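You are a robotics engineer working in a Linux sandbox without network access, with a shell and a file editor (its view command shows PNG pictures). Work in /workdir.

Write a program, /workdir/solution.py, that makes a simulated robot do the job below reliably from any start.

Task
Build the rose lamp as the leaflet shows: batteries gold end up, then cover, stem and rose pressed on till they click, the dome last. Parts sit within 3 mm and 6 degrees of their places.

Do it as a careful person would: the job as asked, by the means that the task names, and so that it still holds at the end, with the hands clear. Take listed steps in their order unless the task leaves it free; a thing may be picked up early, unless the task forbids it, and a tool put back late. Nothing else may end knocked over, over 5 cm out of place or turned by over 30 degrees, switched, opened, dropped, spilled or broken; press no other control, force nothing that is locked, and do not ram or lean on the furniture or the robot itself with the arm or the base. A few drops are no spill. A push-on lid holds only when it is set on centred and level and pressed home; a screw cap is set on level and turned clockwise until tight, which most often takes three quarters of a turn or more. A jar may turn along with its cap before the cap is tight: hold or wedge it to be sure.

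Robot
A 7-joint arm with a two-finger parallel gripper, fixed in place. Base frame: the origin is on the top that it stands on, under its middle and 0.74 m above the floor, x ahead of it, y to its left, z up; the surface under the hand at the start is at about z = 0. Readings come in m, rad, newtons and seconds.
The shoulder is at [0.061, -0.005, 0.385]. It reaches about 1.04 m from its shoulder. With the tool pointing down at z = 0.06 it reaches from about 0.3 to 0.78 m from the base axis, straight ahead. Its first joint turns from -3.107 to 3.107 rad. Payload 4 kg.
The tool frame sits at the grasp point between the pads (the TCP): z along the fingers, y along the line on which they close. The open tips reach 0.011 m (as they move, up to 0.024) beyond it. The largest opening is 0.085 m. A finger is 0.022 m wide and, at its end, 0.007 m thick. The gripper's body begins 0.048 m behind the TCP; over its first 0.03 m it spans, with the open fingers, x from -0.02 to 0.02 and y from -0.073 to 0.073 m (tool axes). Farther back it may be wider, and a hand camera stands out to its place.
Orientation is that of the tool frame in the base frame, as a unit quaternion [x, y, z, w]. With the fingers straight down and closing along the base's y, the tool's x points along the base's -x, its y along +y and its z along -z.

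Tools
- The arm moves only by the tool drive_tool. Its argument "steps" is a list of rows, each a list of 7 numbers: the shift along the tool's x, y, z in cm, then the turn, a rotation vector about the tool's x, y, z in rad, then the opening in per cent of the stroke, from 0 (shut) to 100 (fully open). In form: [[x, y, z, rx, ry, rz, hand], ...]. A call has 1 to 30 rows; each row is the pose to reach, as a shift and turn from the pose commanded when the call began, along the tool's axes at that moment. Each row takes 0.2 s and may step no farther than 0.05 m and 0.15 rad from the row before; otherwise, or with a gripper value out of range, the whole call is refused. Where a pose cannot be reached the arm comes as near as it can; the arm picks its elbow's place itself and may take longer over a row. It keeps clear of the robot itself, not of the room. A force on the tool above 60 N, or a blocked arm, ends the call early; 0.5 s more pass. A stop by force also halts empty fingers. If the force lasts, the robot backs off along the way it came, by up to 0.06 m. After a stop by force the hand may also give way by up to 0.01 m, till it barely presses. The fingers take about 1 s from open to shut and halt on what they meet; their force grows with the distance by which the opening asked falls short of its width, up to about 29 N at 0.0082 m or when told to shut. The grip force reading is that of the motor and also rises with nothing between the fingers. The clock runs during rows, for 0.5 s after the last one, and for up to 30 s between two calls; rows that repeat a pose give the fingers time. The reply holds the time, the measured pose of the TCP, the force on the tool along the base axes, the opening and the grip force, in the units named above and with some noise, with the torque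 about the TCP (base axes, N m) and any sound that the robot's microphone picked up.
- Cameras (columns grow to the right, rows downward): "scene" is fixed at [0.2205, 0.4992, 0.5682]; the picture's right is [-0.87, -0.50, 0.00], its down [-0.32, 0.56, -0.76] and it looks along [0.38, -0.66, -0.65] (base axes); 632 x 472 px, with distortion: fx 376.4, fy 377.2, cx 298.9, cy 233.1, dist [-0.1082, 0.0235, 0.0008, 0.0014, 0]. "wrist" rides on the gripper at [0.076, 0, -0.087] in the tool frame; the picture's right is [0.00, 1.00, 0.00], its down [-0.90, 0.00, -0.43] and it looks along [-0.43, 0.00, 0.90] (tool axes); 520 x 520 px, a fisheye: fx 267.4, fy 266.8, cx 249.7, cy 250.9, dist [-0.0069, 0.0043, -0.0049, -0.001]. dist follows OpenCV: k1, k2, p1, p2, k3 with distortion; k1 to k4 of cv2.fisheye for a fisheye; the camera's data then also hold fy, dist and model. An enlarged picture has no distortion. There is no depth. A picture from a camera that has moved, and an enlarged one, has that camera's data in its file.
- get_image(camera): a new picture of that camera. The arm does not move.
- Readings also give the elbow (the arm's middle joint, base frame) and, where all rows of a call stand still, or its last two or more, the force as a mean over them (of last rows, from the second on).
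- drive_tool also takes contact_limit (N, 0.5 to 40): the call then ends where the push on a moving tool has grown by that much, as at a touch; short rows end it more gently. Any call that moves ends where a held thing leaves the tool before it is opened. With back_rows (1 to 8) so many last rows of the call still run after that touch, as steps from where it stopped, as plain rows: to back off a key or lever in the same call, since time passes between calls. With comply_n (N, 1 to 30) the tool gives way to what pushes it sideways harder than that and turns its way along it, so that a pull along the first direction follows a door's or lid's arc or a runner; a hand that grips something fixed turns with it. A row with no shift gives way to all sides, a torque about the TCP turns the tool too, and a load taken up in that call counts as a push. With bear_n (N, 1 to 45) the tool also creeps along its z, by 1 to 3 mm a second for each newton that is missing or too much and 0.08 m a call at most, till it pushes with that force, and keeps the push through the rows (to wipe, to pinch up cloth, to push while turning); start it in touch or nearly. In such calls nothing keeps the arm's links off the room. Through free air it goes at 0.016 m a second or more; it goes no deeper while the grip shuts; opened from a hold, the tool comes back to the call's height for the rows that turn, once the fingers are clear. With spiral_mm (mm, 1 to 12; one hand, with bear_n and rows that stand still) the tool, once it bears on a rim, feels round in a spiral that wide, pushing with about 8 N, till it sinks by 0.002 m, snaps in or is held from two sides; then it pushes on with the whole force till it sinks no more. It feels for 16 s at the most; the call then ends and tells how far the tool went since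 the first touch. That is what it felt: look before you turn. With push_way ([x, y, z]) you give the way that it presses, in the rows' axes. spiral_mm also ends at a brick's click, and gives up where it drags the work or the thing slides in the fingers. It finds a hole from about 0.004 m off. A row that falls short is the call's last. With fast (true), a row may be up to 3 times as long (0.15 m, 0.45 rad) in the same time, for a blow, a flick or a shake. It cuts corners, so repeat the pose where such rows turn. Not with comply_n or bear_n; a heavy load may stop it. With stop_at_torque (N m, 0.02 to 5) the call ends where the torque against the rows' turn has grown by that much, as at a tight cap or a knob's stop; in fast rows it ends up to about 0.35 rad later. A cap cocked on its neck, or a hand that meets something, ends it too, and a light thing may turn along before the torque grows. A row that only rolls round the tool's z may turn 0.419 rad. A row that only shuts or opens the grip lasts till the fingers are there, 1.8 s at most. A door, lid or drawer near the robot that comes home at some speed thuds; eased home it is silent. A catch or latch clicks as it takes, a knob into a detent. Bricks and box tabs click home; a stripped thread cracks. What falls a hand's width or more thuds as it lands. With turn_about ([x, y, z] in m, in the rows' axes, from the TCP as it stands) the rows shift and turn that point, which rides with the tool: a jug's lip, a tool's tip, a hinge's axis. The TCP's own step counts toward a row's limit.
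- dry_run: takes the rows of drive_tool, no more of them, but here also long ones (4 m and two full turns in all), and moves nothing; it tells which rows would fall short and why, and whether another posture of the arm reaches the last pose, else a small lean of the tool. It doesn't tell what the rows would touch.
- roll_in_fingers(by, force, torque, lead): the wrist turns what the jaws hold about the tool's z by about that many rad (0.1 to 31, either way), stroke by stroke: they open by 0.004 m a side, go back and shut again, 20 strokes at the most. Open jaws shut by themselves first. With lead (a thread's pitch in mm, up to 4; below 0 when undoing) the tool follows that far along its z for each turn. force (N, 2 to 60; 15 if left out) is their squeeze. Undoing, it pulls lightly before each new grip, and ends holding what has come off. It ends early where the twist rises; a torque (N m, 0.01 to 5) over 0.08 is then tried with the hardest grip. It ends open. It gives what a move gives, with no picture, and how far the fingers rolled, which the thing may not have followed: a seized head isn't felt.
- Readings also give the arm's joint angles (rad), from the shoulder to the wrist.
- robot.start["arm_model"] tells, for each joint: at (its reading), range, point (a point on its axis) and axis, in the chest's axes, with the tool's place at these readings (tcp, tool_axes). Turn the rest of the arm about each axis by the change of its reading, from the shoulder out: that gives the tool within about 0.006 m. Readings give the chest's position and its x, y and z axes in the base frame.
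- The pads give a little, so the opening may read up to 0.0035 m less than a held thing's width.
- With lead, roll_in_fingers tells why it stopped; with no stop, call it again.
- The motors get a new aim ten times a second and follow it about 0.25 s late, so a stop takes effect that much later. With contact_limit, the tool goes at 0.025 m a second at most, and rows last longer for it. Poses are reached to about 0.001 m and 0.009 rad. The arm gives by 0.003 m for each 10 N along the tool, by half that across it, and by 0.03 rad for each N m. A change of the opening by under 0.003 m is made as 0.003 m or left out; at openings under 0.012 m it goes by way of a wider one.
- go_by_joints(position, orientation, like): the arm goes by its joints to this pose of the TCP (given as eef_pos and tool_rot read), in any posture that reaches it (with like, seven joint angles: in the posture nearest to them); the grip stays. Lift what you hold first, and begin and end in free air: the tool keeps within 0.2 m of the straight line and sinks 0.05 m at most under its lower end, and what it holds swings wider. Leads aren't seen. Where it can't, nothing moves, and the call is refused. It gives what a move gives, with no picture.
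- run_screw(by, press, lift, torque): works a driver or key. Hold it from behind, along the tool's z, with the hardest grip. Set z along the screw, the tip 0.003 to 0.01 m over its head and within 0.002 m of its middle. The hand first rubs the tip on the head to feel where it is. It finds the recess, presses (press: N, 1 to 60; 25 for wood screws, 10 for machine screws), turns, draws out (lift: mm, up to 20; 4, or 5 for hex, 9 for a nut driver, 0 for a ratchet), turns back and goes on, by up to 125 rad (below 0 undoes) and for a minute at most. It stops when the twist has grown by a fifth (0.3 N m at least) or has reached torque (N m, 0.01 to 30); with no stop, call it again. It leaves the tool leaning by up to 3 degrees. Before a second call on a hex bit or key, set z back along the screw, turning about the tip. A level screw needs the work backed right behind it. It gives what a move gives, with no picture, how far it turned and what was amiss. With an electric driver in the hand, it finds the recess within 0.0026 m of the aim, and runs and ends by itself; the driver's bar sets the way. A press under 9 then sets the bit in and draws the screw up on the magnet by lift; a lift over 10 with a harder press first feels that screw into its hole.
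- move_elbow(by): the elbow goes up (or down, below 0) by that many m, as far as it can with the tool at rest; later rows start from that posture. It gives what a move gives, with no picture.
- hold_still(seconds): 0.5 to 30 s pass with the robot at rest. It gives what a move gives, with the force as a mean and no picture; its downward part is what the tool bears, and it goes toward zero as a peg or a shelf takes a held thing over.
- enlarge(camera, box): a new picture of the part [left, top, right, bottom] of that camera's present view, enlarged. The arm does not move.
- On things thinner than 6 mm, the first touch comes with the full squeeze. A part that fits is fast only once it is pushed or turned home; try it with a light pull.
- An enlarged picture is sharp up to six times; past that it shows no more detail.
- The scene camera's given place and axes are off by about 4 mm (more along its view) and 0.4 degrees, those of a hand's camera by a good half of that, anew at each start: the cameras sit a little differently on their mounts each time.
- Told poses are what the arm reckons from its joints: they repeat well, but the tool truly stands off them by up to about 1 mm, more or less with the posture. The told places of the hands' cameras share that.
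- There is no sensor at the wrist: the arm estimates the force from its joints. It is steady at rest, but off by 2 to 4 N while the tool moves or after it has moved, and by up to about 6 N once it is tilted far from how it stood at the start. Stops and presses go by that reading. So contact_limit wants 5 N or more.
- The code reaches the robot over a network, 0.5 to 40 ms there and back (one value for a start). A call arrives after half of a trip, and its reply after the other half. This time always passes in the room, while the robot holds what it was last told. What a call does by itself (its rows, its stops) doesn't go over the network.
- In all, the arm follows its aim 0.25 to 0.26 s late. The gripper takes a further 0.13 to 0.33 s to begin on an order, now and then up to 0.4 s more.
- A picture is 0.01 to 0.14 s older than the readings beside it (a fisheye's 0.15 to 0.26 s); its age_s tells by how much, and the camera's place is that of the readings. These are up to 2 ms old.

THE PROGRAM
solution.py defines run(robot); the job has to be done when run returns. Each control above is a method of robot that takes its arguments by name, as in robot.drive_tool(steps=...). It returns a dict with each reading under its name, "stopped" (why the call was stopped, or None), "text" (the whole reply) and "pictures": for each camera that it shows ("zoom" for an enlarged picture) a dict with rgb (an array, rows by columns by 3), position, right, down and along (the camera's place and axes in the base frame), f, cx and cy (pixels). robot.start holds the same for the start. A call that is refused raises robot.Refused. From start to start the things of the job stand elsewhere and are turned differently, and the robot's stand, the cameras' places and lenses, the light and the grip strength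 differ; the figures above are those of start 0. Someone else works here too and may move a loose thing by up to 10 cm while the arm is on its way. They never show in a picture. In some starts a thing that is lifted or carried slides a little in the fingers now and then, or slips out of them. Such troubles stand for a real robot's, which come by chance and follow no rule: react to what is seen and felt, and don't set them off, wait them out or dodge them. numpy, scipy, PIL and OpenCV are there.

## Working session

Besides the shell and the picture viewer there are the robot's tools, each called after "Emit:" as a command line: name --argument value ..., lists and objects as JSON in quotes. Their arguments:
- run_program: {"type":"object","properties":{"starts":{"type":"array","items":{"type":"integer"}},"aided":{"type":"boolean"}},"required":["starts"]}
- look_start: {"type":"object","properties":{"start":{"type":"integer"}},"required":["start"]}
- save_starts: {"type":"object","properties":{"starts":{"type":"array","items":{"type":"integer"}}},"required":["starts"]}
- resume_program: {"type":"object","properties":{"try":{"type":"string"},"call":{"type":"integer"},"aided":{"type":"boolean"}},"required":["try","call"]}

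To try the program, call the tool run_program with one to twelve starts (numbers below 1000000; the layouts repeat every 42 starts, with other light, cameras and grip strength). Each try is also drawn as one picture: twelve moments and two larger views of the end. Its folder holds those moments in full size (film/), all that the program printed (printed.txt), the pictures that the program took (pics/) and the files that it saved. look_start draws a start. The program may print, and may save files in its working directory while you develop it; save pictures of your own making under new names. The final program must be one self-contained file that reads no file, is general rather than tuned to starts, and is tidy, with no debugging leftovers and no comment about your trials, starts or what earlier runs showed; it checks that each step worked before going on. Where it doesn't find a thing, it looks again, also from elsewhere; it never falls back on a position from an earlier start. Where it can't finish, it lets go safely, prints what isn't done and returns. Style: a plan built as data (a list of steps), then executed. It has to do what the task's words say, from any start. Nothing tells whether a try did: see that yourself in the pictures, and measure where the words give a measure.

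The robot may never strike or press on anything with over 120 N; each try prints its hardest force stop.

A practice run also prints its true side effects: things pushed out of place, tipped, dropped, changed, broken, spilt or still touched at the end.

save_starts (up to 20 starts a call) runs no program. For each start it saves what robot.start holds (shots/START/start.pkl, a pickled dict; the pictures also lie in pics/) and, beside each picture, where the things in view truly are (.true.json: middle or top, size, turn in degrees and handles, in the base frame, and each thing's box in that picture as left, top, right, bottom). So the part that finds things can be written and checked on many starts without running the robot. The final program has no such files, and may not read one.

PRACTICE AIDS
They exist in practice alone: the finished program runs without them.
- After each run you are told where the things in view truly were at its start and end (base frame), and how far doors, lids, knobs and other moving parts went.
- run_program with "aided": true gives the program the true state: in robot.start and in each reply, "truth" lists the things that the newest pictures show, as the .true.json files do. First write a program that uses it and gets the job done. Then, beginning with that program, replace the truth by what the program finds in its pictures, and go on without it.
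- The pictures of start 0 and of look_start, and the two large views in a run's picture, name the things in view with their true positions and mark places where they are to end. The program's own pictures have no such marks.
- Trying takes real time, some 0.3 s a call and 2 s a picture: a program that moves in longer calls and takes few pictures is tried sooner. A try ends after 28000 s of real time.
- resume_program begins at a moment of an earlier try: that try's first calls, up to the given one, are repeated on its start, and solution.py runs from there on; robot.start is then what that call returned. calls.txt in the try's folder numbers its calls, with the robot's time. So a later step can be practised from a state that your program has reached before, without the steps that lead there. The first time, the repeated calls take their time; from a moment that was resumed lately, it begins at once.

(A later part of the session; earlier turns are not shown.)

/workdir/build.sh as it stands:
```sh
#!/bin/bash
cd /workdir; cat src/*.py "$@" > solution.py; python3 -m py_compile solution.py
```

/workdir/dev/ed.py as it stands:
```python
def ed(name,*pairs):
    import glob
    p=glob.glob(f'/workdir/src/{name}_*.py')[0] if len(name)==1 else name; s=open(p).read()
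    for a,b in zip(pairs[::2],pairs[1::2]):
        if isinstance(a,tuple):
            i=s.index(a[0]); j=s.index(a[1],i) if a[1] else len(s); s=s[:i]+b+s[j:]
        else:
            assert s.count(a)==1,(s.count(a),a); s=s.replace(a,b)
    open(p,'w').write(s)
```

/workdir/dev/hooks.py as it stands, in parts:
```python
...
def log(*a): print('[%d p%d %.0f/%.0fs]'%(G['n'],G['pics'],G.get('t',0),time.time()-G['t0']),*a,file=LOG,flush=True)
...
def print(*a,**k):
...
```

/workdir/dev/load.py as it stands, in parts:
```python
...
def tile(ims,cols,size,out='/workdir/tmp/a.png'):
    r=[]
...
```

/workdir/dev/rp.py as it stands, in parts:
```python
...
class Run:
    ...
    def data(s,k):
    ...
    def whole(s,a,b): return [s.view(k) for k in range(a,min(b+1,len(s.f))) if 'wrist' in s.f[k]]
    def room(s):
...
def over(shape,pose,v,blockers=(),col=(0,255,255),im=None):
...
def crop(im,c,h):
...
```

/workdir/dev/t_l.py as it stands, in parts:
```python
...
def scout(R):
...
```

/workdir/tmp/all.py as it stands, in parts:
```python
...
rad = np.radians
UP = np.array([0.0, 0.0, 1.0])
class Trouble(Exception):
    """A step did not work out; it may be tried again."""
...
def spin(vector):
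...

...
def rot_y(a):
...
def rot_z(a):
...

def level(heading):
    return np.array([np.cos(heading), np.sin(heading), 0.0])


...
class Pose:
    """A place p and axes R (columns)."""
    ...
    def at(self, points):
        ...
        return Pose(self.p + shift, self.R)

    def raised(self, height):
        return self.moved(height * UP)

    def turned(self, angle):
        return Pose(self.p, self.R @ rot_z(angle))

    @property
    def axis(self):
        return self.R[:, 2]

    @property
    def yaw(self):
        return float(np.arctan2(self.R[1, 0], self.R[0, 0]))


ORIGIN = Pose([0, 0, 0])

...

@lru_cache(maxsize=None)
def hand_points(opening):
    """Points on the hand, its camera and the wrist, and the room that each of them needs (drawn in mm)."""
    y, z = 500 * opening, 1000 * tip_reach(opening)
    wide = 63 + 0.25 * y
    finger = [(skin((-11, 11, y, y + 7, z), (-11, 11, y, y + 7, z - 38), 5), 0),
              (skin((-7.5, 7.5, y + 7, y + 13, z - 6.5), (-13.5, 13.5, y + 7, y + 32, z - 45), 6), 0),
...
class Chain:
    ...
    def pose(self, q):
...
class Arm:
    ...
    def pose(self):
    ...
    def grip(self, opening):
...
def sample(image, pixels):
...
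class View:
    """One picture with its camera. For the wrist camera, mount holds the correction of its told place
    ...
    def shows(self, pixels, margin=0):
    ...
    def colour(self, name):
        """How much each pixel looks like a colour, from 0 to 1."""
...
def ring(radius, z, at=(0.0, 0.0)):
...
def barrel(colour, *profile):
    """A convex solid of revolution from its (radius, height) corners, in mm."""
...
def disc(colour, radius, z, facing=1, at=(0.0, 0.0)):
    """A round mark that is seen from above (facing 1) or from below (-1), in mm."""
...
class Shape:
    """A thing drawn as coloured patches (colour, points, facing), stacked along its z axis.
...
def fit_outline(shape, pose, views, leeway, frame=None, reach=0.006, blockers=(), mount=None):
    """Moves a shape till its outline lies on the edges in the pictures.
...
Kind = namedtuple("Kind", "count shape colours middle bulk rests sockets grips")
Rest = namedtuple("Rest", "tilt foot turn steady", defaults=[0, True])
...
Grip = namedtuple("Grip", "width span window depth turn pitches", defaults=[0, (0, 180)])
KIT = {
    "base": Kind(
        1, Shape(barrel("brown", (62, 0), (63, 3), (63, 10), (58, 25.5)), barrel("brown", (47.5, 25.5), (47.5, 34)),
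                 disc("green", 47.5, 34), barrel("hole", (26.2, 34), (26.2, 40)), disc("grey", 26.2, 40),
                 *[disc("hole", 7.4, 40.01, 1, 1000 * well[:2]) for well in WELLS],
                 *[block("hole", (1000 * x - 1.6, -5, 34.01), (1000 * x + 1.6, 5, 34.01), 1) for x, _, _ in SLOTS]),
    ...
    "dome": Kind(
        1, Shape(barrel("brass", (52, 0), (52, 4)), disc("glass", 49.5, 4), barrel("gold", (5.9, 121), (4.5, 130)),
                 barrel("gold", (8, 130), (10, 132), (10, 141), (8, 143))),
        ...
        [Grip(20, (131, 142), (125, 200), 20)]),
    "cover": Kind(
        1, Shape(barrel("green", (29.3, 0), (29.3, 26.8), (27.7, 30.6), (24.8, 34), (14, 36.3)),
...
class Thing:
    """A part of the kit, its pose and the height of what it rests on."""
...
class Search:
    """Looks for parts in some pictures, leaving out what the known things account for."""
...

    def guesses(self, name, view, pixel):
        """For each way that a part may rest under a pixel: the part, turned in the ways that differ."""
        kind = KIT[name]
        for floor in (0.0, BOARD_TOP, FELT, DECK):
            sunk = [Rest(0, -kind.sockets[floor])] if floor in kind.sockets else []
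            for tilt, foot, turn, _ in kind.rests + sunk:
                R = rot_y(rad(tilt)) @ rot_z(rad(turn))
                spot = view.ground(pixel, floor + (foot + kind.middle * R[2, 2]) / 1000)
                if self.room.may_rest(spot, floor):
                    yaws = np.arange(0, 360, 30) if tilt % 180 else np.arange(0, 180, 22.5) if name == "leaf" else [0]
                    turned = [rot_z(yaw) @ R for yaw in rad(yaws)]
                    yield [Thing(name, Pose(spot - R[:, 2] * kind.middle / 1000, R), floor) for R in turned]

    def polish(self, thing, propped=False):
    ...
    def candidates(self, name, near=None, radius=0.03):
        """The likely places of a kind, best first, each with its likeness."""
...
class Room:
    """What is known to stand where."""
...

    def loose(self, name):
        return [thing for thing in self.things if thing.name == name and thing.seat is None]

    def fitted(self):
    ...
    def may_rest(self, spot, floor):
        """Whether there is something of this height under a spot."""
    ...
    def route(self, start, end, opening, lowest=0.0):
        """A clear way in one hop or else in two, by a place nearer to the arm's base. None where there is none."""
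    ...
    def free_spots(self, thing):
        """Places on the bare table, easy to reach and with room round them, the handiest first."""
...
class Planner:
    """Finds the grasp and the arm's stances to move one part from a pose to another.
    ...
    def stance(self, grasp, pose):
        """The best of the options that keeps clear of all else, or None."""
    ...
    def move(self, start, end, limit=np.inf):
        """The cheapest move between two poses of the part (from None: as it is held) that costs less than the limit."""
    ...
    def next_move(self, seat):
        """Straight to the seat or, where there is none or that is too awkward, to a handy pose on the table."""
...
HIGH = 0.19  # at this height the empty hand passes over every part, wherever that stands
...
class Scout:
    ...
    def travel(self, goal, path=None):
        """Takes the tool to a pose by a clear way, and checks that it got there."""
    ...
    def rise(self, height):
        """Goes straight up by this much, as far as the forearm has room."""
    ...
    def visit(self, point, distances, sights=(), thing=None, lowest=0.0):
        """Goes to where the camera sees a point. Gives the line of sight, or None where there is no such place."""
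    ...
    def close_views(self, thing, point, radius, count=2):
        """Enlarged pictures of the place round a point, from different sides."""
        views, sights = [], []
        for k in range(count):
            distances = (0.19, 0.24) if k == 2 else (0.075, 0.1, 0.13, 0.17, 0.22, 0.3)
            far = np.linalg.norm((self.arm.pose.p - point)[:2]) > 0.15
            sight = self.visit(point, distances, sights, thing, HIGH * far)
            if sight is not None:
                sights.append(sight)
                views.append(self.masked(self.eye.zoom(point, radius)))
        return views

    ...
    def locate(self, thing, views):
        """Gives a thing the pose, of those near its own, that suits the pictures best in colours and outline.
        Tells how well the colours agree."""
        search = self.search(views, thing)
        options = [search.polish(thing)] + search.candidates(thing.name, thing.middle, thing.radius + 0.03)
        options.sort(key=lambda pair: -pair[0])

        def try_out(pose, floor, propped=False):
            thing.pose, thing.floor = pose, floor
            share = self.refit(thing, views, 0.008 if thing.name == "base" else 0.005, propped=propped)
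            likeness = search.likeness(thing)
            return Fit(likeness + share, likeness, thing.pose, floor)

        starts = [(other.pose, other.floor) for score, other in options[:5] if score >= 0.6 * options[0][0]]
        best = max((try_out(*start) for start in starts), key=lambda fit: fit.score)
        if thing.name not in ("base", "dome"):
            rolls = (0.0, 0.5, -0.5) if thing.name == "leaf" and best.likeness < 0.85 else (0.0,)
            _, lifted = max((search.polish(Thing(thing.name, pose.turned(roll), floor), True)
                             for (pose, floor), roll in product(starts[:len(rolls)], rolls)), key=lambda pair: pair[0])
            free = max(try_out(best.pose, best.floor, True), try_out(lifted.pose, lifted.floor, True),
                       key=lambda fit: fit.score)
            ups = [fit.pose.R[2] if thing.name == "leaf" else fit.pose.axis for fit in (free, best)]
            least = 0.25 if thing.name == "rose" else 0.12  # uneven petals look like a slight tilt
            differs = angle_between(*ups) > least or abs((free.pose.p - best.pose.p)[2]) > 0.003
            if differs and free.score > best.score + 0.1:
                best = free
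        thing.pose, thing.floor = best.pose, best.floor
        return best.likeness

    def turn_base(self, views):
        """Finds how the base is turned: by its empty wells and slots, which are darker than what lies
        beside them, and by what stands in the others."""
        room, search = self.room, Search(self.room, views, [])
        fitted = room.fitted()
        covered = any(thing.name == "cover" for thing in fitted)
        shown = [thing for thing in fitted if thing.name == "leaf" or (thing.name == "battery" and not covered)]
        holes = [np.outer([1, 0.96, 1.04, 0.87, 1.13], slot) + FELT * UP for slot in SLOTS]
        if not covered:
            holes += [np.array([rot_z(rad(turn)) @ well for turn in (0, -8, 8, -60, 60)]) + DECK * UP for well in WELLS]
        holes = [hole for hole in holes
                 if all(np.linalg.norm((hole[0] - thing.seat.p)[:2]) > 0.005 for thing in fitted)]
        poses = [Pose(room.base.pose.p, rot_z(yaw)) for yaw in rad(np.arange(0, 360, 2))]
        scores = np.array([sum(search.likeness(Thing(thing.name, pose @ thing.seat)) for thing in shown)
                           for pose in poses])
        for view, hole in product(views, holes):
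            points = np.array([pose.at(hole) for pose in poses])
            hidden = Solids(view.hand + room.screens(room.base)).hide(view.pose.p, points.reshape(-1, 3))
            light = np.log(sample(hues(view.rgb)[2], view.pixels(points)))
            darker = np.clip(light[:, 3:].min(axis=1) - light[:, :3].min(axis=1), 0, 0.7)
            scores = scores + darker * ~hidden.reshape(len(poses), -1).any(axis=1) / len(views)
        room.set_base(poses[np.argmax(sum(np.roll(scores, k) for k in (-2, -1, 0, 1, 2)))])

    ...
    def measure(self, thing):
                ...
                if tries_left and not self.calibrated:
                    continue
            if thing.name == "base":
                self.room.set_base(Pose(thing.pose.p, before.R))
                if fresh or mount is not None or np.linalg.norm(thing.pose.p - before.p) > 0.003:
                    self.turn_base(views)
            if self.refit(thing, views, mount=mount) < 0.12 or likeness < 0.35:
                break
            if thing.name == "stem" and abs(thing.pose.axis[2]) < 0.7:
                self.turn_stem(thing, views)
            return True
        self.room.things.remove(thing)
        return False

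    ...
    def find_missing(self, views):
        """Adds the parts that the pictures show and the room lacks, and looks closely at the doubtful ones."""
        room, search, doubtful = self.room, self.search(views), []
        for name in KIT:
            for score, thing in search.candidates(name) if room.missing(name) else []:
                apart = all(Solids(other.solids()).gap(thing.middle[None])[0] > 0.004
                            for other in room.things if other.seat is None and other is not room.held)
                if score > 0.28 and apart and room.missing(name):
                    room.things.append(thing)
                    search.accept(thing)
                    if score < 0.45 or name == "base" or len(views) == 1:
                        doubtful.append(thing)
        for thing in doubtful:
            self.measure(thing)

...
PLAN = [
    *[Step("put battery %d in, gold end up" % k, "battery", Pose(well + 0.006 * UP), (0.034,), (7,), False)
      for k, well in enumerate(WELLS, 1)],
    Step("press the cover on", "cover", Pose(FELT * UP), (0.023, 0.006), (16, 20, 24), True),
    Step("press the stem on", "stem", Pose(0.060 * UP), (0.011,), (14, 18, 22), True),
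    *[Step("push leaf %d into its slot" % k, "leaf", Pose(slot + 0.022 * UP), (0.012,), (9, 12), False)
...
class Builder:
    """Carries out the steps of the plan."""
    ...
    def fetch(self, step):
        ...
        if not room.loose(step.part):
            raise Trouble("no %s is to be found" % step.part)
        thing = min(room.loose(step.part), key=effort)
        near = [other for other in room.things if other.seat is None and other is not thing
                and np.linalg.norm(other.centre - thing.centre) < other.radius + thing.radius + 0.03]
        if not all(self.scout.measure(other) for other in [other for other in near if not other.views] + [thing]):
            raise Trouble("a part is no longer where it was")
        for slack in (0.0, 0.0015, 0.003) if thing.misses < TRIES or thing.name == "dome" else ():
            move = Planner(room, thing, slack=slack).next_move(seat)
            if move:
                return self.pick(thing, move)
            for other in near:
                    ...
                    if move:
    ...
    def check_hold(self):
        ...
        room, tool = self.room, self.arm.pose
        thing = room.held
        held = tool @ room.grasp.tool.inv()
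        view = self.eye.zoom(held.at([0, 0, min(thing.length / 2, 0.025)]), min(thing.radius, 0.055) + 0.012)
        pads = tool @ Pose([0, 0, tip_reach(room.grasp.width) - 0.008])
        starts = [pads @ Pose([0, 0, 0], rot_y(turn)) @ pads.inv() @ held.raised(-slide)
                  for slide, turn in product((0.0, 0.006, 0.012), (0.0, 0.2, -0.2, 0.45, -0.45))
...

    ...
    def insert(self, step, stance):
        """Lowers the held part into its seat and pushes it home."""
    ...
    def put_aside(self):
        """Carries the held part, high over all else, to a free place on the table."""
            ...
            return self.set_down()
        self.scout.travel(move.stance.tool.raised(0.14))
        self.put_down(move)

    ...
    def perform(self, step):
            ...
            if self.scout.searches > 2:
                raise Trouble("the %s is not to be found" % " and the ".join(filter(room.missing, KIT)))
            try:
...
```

View /workdir/tmp/a.png

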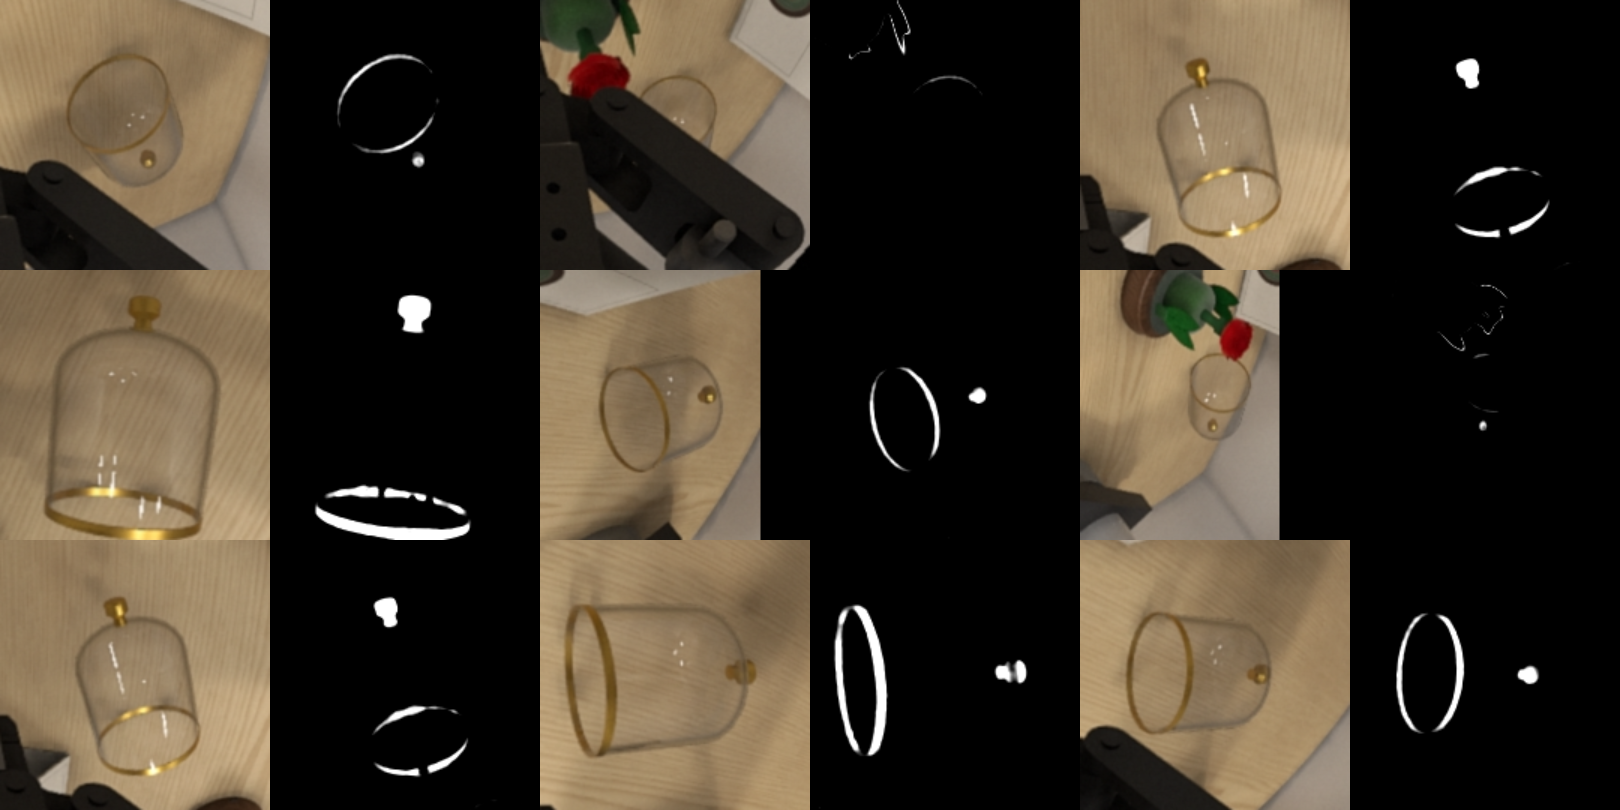

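```bash
cd /workdir; cat > tmp/e.py <<'EOF'
import sys; sys.path.insert(0,'/workdir/dev')
from ed import ed
ed('h','''@lru_cache(maxsize=None)
def turns_about_z(count):
    return np.array([rot_z(2 * np.pi * k / count) for k in range(count)])


''','')
ed('a','''def level(heading):''','''@lru_cache(maxsize=None)
def turns_about_z(count):
    return np.array([rot_z(2 * np.pi * k / count) for k in range(count)])


def level(heading):''')
ed('e',
('''        1, Shape(barrel("brass", (52, 0), (52, 4))''','''    "cover": Kind('''),
'''        1, Shape(barrel("brass", (52, 0), (52, 4)), disc("glass", 49.5, 4), disc("glass", 49.5, -0.01, -1),
                 barrel("gold", (5.9, 121), (4.5, 130)), barrel("gold", (8, 130), (10, 132), (10, 141), (8, 143))),
        ("gold",), 134, [(52, 0, 100), (42, 100, 115), (25, 115, 121), (10, 121, 143)],
        [Rest(0, 0), Rest(90, 52, steady=False)], {}, [Grip(20, (131, 142), (125, 200), 20, 0, (0, 90))]),
''',
'''    @property
    def radius(self):''','''    @property
    def lies(self):
        return abs(self.pose.axis[2]) < 0.7

    @property
    def toppled(self):
        return self.name == "dome" and self.lies

    @property
    def radius(self):''')
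ed('f',
'''    def guesses(self, name, view, pixel):''','''    def dome_heading(self, knob):
        """The way (degrees) in which a toppled dome points, by where the pictures show its brass rim."""
        rim = ring(0.052, 0.002 - KIT["dome"].middle / 1000) @ rot_y(np.pi / 2).T
        rims, gold = knob + rim @ turns_about_z(360).transpose(0, 2, 1), 0
        for view in self.views:
            pixels = view.pixels(rims)
            gold += np.sum(view.shows(pixels) * sample(view.colour("gold"), pixels), axis=1)
        return np.argmax(gold)

    def guesses(self, name, view, pixel):''',
'''                if self.room.may_rest(spot, floor):
                    yaws = np.arange(0, 360, 30) if tilt % 180 else np.arange(0, 180, 22.5) if name == "leaf" else [0]
                    turned = [rot_z(yaw) @ R for yaw in rad(yaws)]
                    yield [Thing(name, Pose(spot - R[:, 2] * kind.middle / 1000, R), floor) for R in turned]
''','''                toppled = name == "dome" and tilt > 0  # its knob would pass for the end of a battery
                if not self.room.may_rest(spot, floor) or (toppled and not self.room.covered):
                    continue
                yaws = np.arange(0, 360, 30) if tilt % 180 else np.arange(0, 180, 22.5) if name == "leaf" else [0]
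                turned = [rot_z(yaw) @ R for yaw in rad([self.dome_heading(spot)] if toppled else yaws)]
                yield [Thing(name, Pose(spot - R[:, 2] * kind.middle / 1000, R), floor) for R in turned]
''')
ed('g','''    def loose(self, name):''','''    @property
    def covered(self):
        return any(thing.name == "cover" for thing in self.fitted())

    def loose(self, name):''')
ed('i',
'''        covered = any(thing.name == "cover" for thing in fitted)
        shown = [thing for thing in fitted if thing.name == "leaf" or (thing.name == "battery" and not covered)]''',
'''        shown = [thing for thing in fitted if thing.name == "leaf" or (thing.name == "battery" and not room.covered)]''',
'''        if not covered:''','''        if not room.covered:''',
'''            sight = self.visit(point, distances, sights, thing, HIGH * far)''',
'''            sight = self.visit(thing.middle if thing.toppled else point, distances, sights, thing, HIGH * far)''',
'''        if thing.name not in ("base", "dome"):''','''        if thing.name not in ("base", "dome") or thing.toppled:''',
'''thing.name == "stem" and abs(thing.pose.axis[2]) < 0.7:''','''thing.name == "stem" and thing.lies:''',
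'''if score < 0.45 or name == "base" or len(views) == 1:''','''if score < 0.45 or name == "base" or thing.toppled or len(views) == 1:''')
ed('j',
'''            move = Planner(room, thing, slack=slack).next_move(seat)
            if move:''','''            move = Planner(room, thing, slack=slack).next_move(None if thing.toppled else seat)
            if move:''',
'''        self.scout.travel(move.stance.tool.raised(0.14))
''','''        over = move.stance.tool.raised(0.16)
        self.scout.rise(over.p[2] - self.arm.pose.p[2])
        self.scout.travel(over)
''',
'''        thing = room.held
        seat = self.seat(step) if thing.name == step.part else None
''','''        thing = room.held
        if thing.toppled:  # it may swing in the fingers, so it is stood up first
            return self.put_aside()
        seat = self.seat(step) if thing.name == step.part else None
''',
'''                raise Trouble("the %s is not to be found" % " and the ".join(filter(room.missing, KIT)))''',
'''                raise Trouble("searched in vain for: " + ", ".join(filter(room.missing, KIT)))''')
EOF
python3 tmp/e.py; cd dev; cat > lie2.py <<'EOF'
from rp import *
r=Run('040_start40'); room=r.room(); Room.covered=True
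for a,b in ((157,162),(157,172),(173,199),(163,163)):
    vs=r.whole(a,b)[-16:] or [View(r.data(a))]; t=time.time(); se=Search(room,vs,[]); c=se.candidates('dome')
    print(a,b,len(vs),'%.1fs'%(time.time()-t))
    for s,th in c[:4]: print('   %.2f'%s,th.centre,th.pose.axis,th.floor)
vs=[r.view(k) for k in (164,165,175,176,177,166)]; th=Search(room,vs,[]).candidates('dome')[0][1]
p,sh=fit_outline(th.kind.shape,th.pose,vs,[.004,.004,.004,.15,.15,.15],Pose(th.centre),0.005); print(p.at([0,0,.0715]),p.axis,sh)
tile([crop(over(th.kind.shape,p,v),v.pixels(th.centre),110) for v in vs],3,520)
EOF
python3 lie2.py
```

```text
157 162 6 0.8s
   0.30 [-0.3421  0.6261  0.052 ] [ 0.9112 -0.412   0.    ] 0.0
   0.13 [0.0126 0.5434 0.052 ] [-0.3556 -0.9346  0.    ] 0.0
157 172 14 3.1s
   0.54 [ 0.3117 -0.1638  0.052 ] [-0.4226 -0.9063  0.    ] 0.0
   0.26 [ 0.2718 -0.2396  0.0715] [0. 0. 1.] 0.0
   0.23 [ 0.2997 -0.2039  0.0715] [0. 0. 1.] 0.0
   0.16 [-0.2859  0.6602  0.052 ] [ 0.1392 -0.9903  0.    ] 0.0
173 199 16 3.1s
   0.40 [ 0.3117 -0.1618  0.052 ] [-0.4292 -0.9032  0.    ] 0.0
   0.39 [ 0.2877 -0.1558  0.052 ] [-0.0465 -0.9989  0.    ] 0.0
   0.26 [ 0.2725 -0.24    0.0715] [0. 0. 1.] 0.0
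163 163 1 0.1s
   0.54 [ 0.3086 -0.1706  0.052 ] [-0.4067 -0.9135  0.    ] 0.0
   0.26 [ 0.3051 -0.1071  0.0715] [0. 0. 1.] 0.0
[ 0.3119 -0.1627  0.0518] [-0.4353 -0.9001 -0.0183] 0.7915567282321899
```

View /workdir/tmp/a.png

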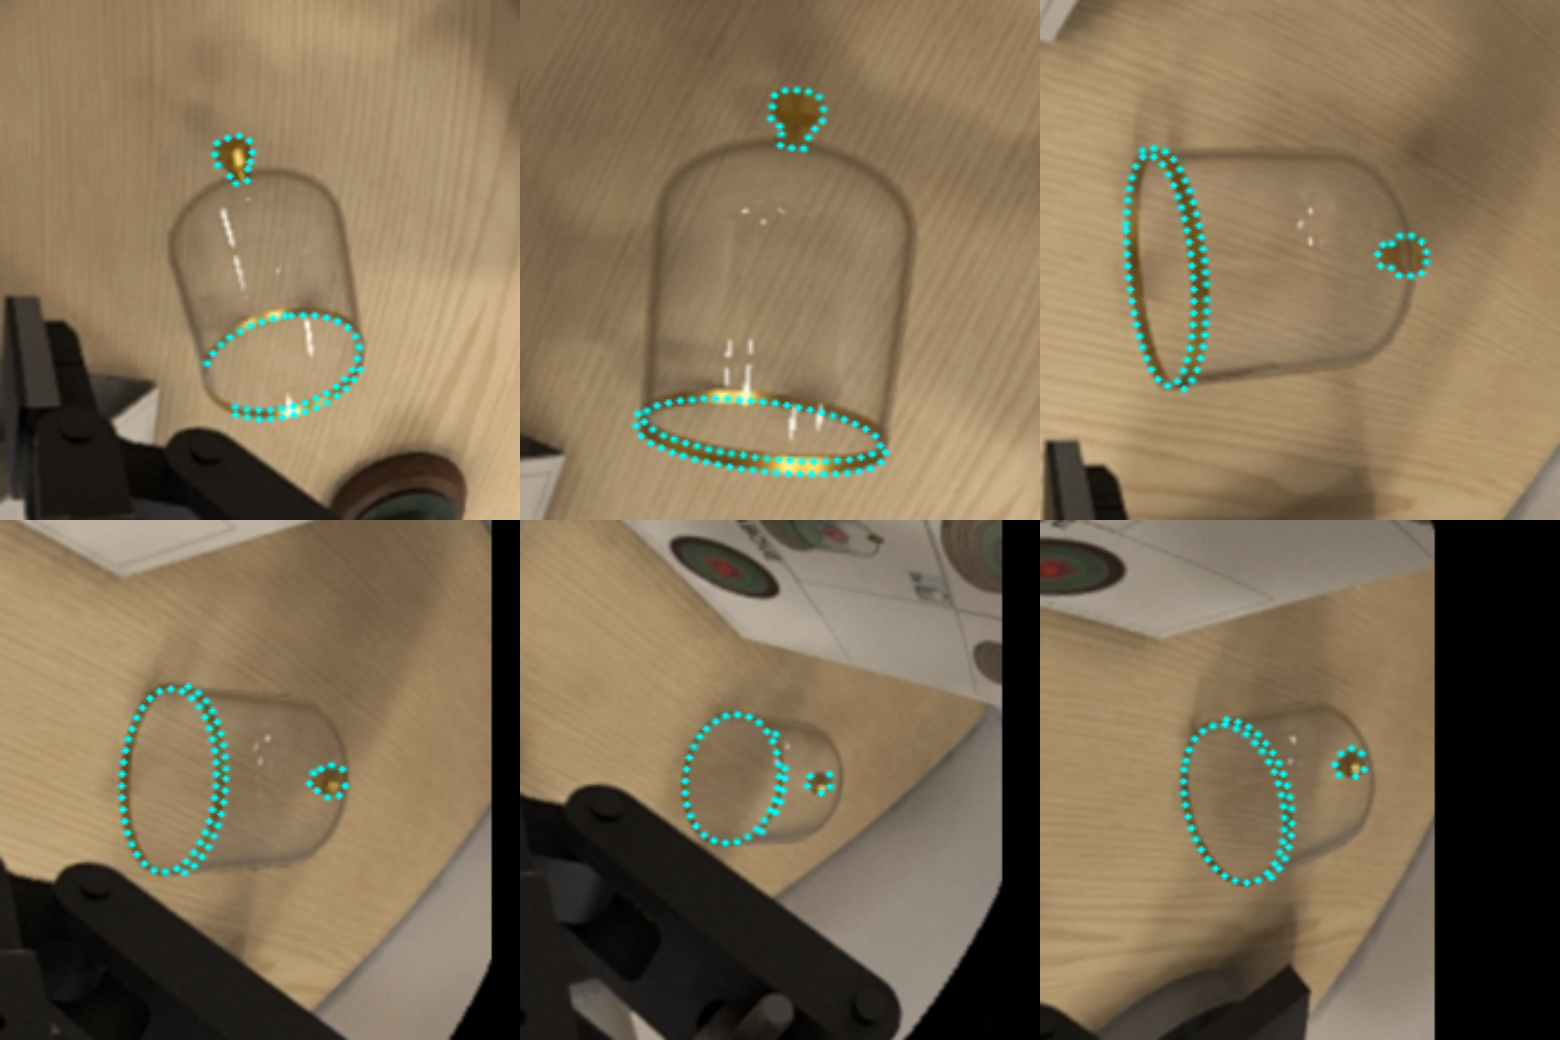

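```bash
cd /workdir; cat > tmp/e.py <<'EOF'
import sys; sys.path.insert(0,'/workdir/dev')
from ed import ed
ed('e',
('''        1, Shape(barrel("brass", (52, 0), (52, 4))''','''        ("gold",), 134'''),
'''        1, Shape(barrel("", (55, -3), (55, 7)),  # a margin, for the rim may look golden too
                 barrel("brass", (52, 0), (52, 4)), disc("glass", 49.5, 4), disc("glass", 49.5, -0.01, -1),
                 barrel("gold", (5.9, 121), (4.5, 130)), barrel("gold", (8, 130), (10, 132), (10, 141), (8, 143))),
''')
ed('d','''np.array([patch[1][:, 2].mean() for patch in patches])''','''np.round([patch[1][:, 2].mean() for patch in patches], 9)''')
EOF
python3 tmp/e.py; cd dev; python3 lie2.py; cat > topple.py <<'EOF'

# ---- test: only the dome step; the dome is first let fall, tilted, somewhere near the lamp
Room.covered=True
PLAN[:]=PLAN[-1:]
_deliver=Builder.deliver
def deliver(s,step):
    if s.room.held.name=='dome' and not G.get('did'):
        G['did']=True; rng=np.random.default_rng(int(1e7*abs(s.room.board.p[0]))%100000); arm,room=s.arm,s.room
        for _ in range(200):
            spots=room.free_spots(room.held); spot=spots[rng.integers(len(spots))]+[*rng.normal(0,0.04,2),0]
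            tilt=rng.uniform(0.7,1.2); R=spin(tilt*level(rng.uniform(0,6.28)))
            pose=Pose(spot+(0.052*np.sin(tilt)+rng.uniform(0.01,0.04))*UP-R[:,2]*[1,1,0]*0.04,R)
            st=Planner(room,room.held).stance(room.grasp,pose); path=st and room.route(arm.pose,st.tool,arm.opening)
            if path: break
        s.scout.travel(st.tool,path); arm.grip(0.05); s.scout.rise(0.05); arm.grip(0.0); log('DROPPED',1000*pose.p,pose.axis*100); raise Trouble('dropped')
    return _deliver(s,step)
Builder.deliver=deliver
EOF
cd ..; ./build.sh dev/hooks.py dev/topple.py; python3 -c "import solution"
```

```text
157 162 6 0.9s
   0.28 [-0.339   0.6204  0.052 ] [ 0.9412 -0.3379  0.    ] 0.0
   0.15 [ 0.3107 -0.163   0.052 ] [-0.4695 -0.8829  0.    ] 0.0
   0.13 [0.0126 0.5434 0.052 ] [-0.3556 -0.9346  0.    ] 0.0
157 172 14 3.2s
   0.64 [ 0.3107 -0.1628  0.052 ] [-0.4226 -0.9063  0.    ] 0.0
   0.26 [ 0.2718 -0.2396  0.0715] [0. 0. 1.] 0.0
   0.23 [ 0.3007 -0.2019  0.0715] [0. 0. 1.] 0.0
   0.17 [-0.3016  0.662   0.052 ] [ 0.2952 -0.9554  0.    ] 0.0
173 199 16 2.7s
   0.52 [ 0.3115 -0.1629  0.052 ] [-0.4226 -0.9063  0.    ] 0.0
   0.26 [ 0.2725 -0.24    0.0715] [0. 0. 1.] 0.0
163 163 1 0.1s
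   0.53 [ 0.3106 -0.1646  0.052 ] [-0.4067 -0.9135  0.    ] 0.0
   0.26 [ 0.3051 -0.1071  0.0715] [0. 0. 1.] 0.0
[ 0.3119 -0.1627  0.0519] [-0.4353 -0.9001 -0.0183] 0.7963446475195822
```

Emit:
run_program --starts '[40,41,3,8]' --aided true

```text
start 40: the program ran to its end; ended at 264 s after 163 calls; force stops 0; side effects: none; picture: runs/042_start40/film.png
truly, at the start (base frame, m): lamp base middle [0.361, 0.128, 0.02], turned -39.0 degrees; battery middle [0.523, 0.423, 0.025], turned 151.0 degrees; battery middle [0.556, 0.392, 0.025], turned -40.0 degrees; battery middle [0.659, 0.332, 0.025], turned -166.0 degrees; leaf pick middle [0.605, 0.251, 0.042], turned -135.0 degrees; leaf pick middle [0.562, 0.208, 0.042], turned -135.0 degrees; lamp dome middle [0.341, -0.066, 0.072], turned 36.0 degrees; battery cover middle [0.58, 0.127, 0.037], turned -135.0 degrees; light stem middle [0.602, 0.33, 0.006], turned -75.0 degrees; lamp rose middle [0.694, 0.216, 0.038], turned -177.0 degrees; lamp parts board middle [0.541, 0.23, 0.009], turned -135.0 degrees; rose lamp leaflet middle [0.657, -0.028, 0.133], turned -135.0 degrees
truly, at the end (base frame, m): lamp base middle [0.361, 0.128, 0.02], turned -39.0 degrees; battery middle [0.523, 0.423, 0.025], turned 151.0 degrees; battery middle [0.556, 0.392, 0.025], turned -40.0 degrees; battery middle [0.659, 0.332, 0.025], turned -166.0 degrees; leaf pick middle [0.605, 0.251, 0.042], turned -135.0 degrees; leaf pick middle [0.562, 0.208, 0.042], turned -135.0 degrees; lamp dome middle [0.362, 0.128, 0.099], turned -146.0 degrees; battery cover middle [0.58, 0.127, 0.037], turned -135.0 degrees; light stem middle [0.602, 0.33, 0.006], turned -75.0 degrees; lamp rose middle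 [0.694, 0.216, 0.038], turned -177.0 degrees; lamp parts board middle [0.541, 0.23, 0.009], turned -135.0 degrees; rose lamp leaflet middle [0.657, -0.028, 0.133], turned -135.0 degrees
set the dome over it all: dropped

start 41: the program ran to its end; ended at 573 s after 348 calls; force stops 0; side effects: none; picture: runs/042_start41/film.png
truly, at the start (base frame, m): lamp base middle [0.468, 0.076, 0.02], turned 175.0 degrees; battery middle [0.498, 0.423, 0.025], turned -13.0 degrees; battery middle [0.541, 0.403, 0.025], turned -119.0 degrees; battery middle [0.484, 0.32, 0.025], turned -60.0 degrees; leaf pick middle [0.675, 0.251, 0.042], turned -135.0 degrees; leaf pick middle [0.633, 0.208, 0.042], turned -135.0 degrees; lamp dome middle [0.376, -0.062, 0.072], turned 131.0 degrees; battery cover middle [0.651, 0.127, 0.037], turned -135.0 degrees; light stem middle [0.809, 0.253, 0.006], turned 1.0 degrees; lamp rose middle [0.691, 0.348, 0.02], turned 16.0 degrees; lamp parts board middle [0.612, 0.23, 0.009], turned -135.0 degrees
truly, at the end (base frame, m): lamp base middle [0.468, 0.076, 0.02], turned 175.0 degrees; battery middle [0.498, 0.423, 0.025], turned -13.0 degrees; battery middle [0.541, 0.403, 0.025], turned -119.0 degrees; battery middle [0.484, 0.32, 0.025], turned -60.0 degrees; leaf pick middle [0.675, 0.251, 0.042], turned -135.0 degrees; leaf pick middle [0.633, 0.208, 0.042], turned -135.0 degrees; lamp dome middle [0.468, 0.075, 0.099], turned -156.0 degrees; battery cover middle [0.651, 0.127, 0.037], turned -135.0 degrees; light stem middle [0.809, 0.253, 0.006], turned 1.0 degrees; lamp rose middle [0.691, 0.348, 0.02], turned 16.0 degrees; lamp parts board middle [0.612, 0.23, 0.009], turned -135.0 degrees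; rose lamp leaflet middle [0.728, -0.028, 0.133], turned -135.0 degrees
set the dome over it all: dropped

start 3: the program ran to its end; ended at 258 s after 169 calls; force stops 0; side effects: none; picture: runs/042_start3/film.png
truly, at the start (base frame, m): lamp base middle [0.463, 0.155, 0.02], turned -140.0 degrees; battery middle [0.57, 0.433, 0.025], turned 169.0 degrees; battery middle [0.482, 0.438, 0.025], turned -138.0 degrees; battery middle [0.72, 0.371, 0.025], turned 76.0 degrees; leaf pick middle [0.711, 0.286, 0.042], turned -135.0 degrees; leaf pick middle [0.668, 0.244, 0.042], turned -135.0 degrees; lamp dome middle [0.342, -0.043, 0.072], turned -155.0 degrees; battery cover middle [0.686, 0.162, 0.037], turned -135.0 degrees; light stem middle [0.789, 0.316, 0.006], turned 127.0 degrees; lamp rose middle [0.626, 0.21, 0.038], turned 70.0 degrees; rose lamp leaflet middle [0.75, -0.01, 0.133], turned -135.0 degrees; lamp parts board middle [0.647, 0.265, 0.009], turned -135.0 degrees
truly, at the end (base frame, m): lamp base middle [0.372, 0.194, 0.02], turned -140.0 degrees; battery middle [0.57, 0.433, 0.025], turned 169.0 degrees; battery middle [0.482, 0.438, 0.025], turned -138.0 degrees; battery middle [0.72, 0.371, 0.025], turned 76.0 degrees; leaf pick middle [0.711, 0.286, 0.042], turned -135.0 degrees; leaf pick middle [0.668, 0.244, 0.042], turned -135.0 degrees; lamp dome middle [0.372, 0.195, 0.099], turned 99.0 degrees; battery cover middle [0.686, 0.162, 0.037], turned -135.0 degrees; light stem middle [0.789, 0.316, 0.006], turned 127.0 degrees; lamp rose middle [0.626, 0.21, 0.038], turned 70.0 degrees; lamp parts board middle [0.647, 0.265, 0.009], turned -135.0 degrees
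set the dome over it all: dropped

start 8: the program ran to its end; ended at 371 s after 230 calls; force stops 0; side effects: none; picture: runs/042_start8/film.png
truly, at the start (base frame, m): lamp base middle [0.335, 0.173, 0.02], turned 4.0 degrees; battery middle [0.599, 0.414, 0.025], turned 151.0 degrees; battery middle [0.412, 0.43, 0.025], turned -96.0 degrees; battery middle [0.447, 0.352, 0.025], turned 88.0 degrees; leaf pick middle [0.64, 0.286, 0.042], turned -135.0 degrees; leaf pick middle [0.598, 0.244, 0.042], turned -135.0 degrees; lamp dome middle [0.401, -0.036, 0.072], turned -125.0 degrees; battery cover middle [0.615, 0.163, 0.037], turned -135.0 degrees; light stem middle [0.516, 0.262, 0.029], turned -135.0 degrees; lamp rose middle [0.574, 0.467, 0.02], turned -168.0 degrees; rose lamp leaflet middle [0.693, 0.007, 0.133], turned -135.0 degrees
truly, at the end (base frame, m): lamp base middle [0.335, 0.173, 0.02], turned 4.0 degrees; battery middle [0.599, 0.414, 0.025], turned 151.0 degrees; battery middle [0.412, 0.43, 0.025], turned -96.0 degrees; battery middle [0.447, 0.352, 0.025], turned 88.0 degrees; leaf pick middle [0.64, 0.286, 0.042], turned -135.0 degrees; leaf pick middle [0.598, 0.244, 0.042], turned -135.0 degrees; lamp dome middle [0.335, 0.172, 0.099], turned 9.0 degrees; battery cover middle [0.615, 0.163, 0.037], turned -135.0 degrees; light stem middle [0.516, 0.262, 0.029], turned -135.0 degrees; lamp rose middle [0.574, 0.467, 0.02], turned -168.0 degrees; lamp parts board middle [0.576, 0.265, 0.009], turned -135.0 degrees; rose lamp leaflet middle [0.693, 0.007, 0.133], turned -135.0 degrees
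set the dome over it all: dropped
```

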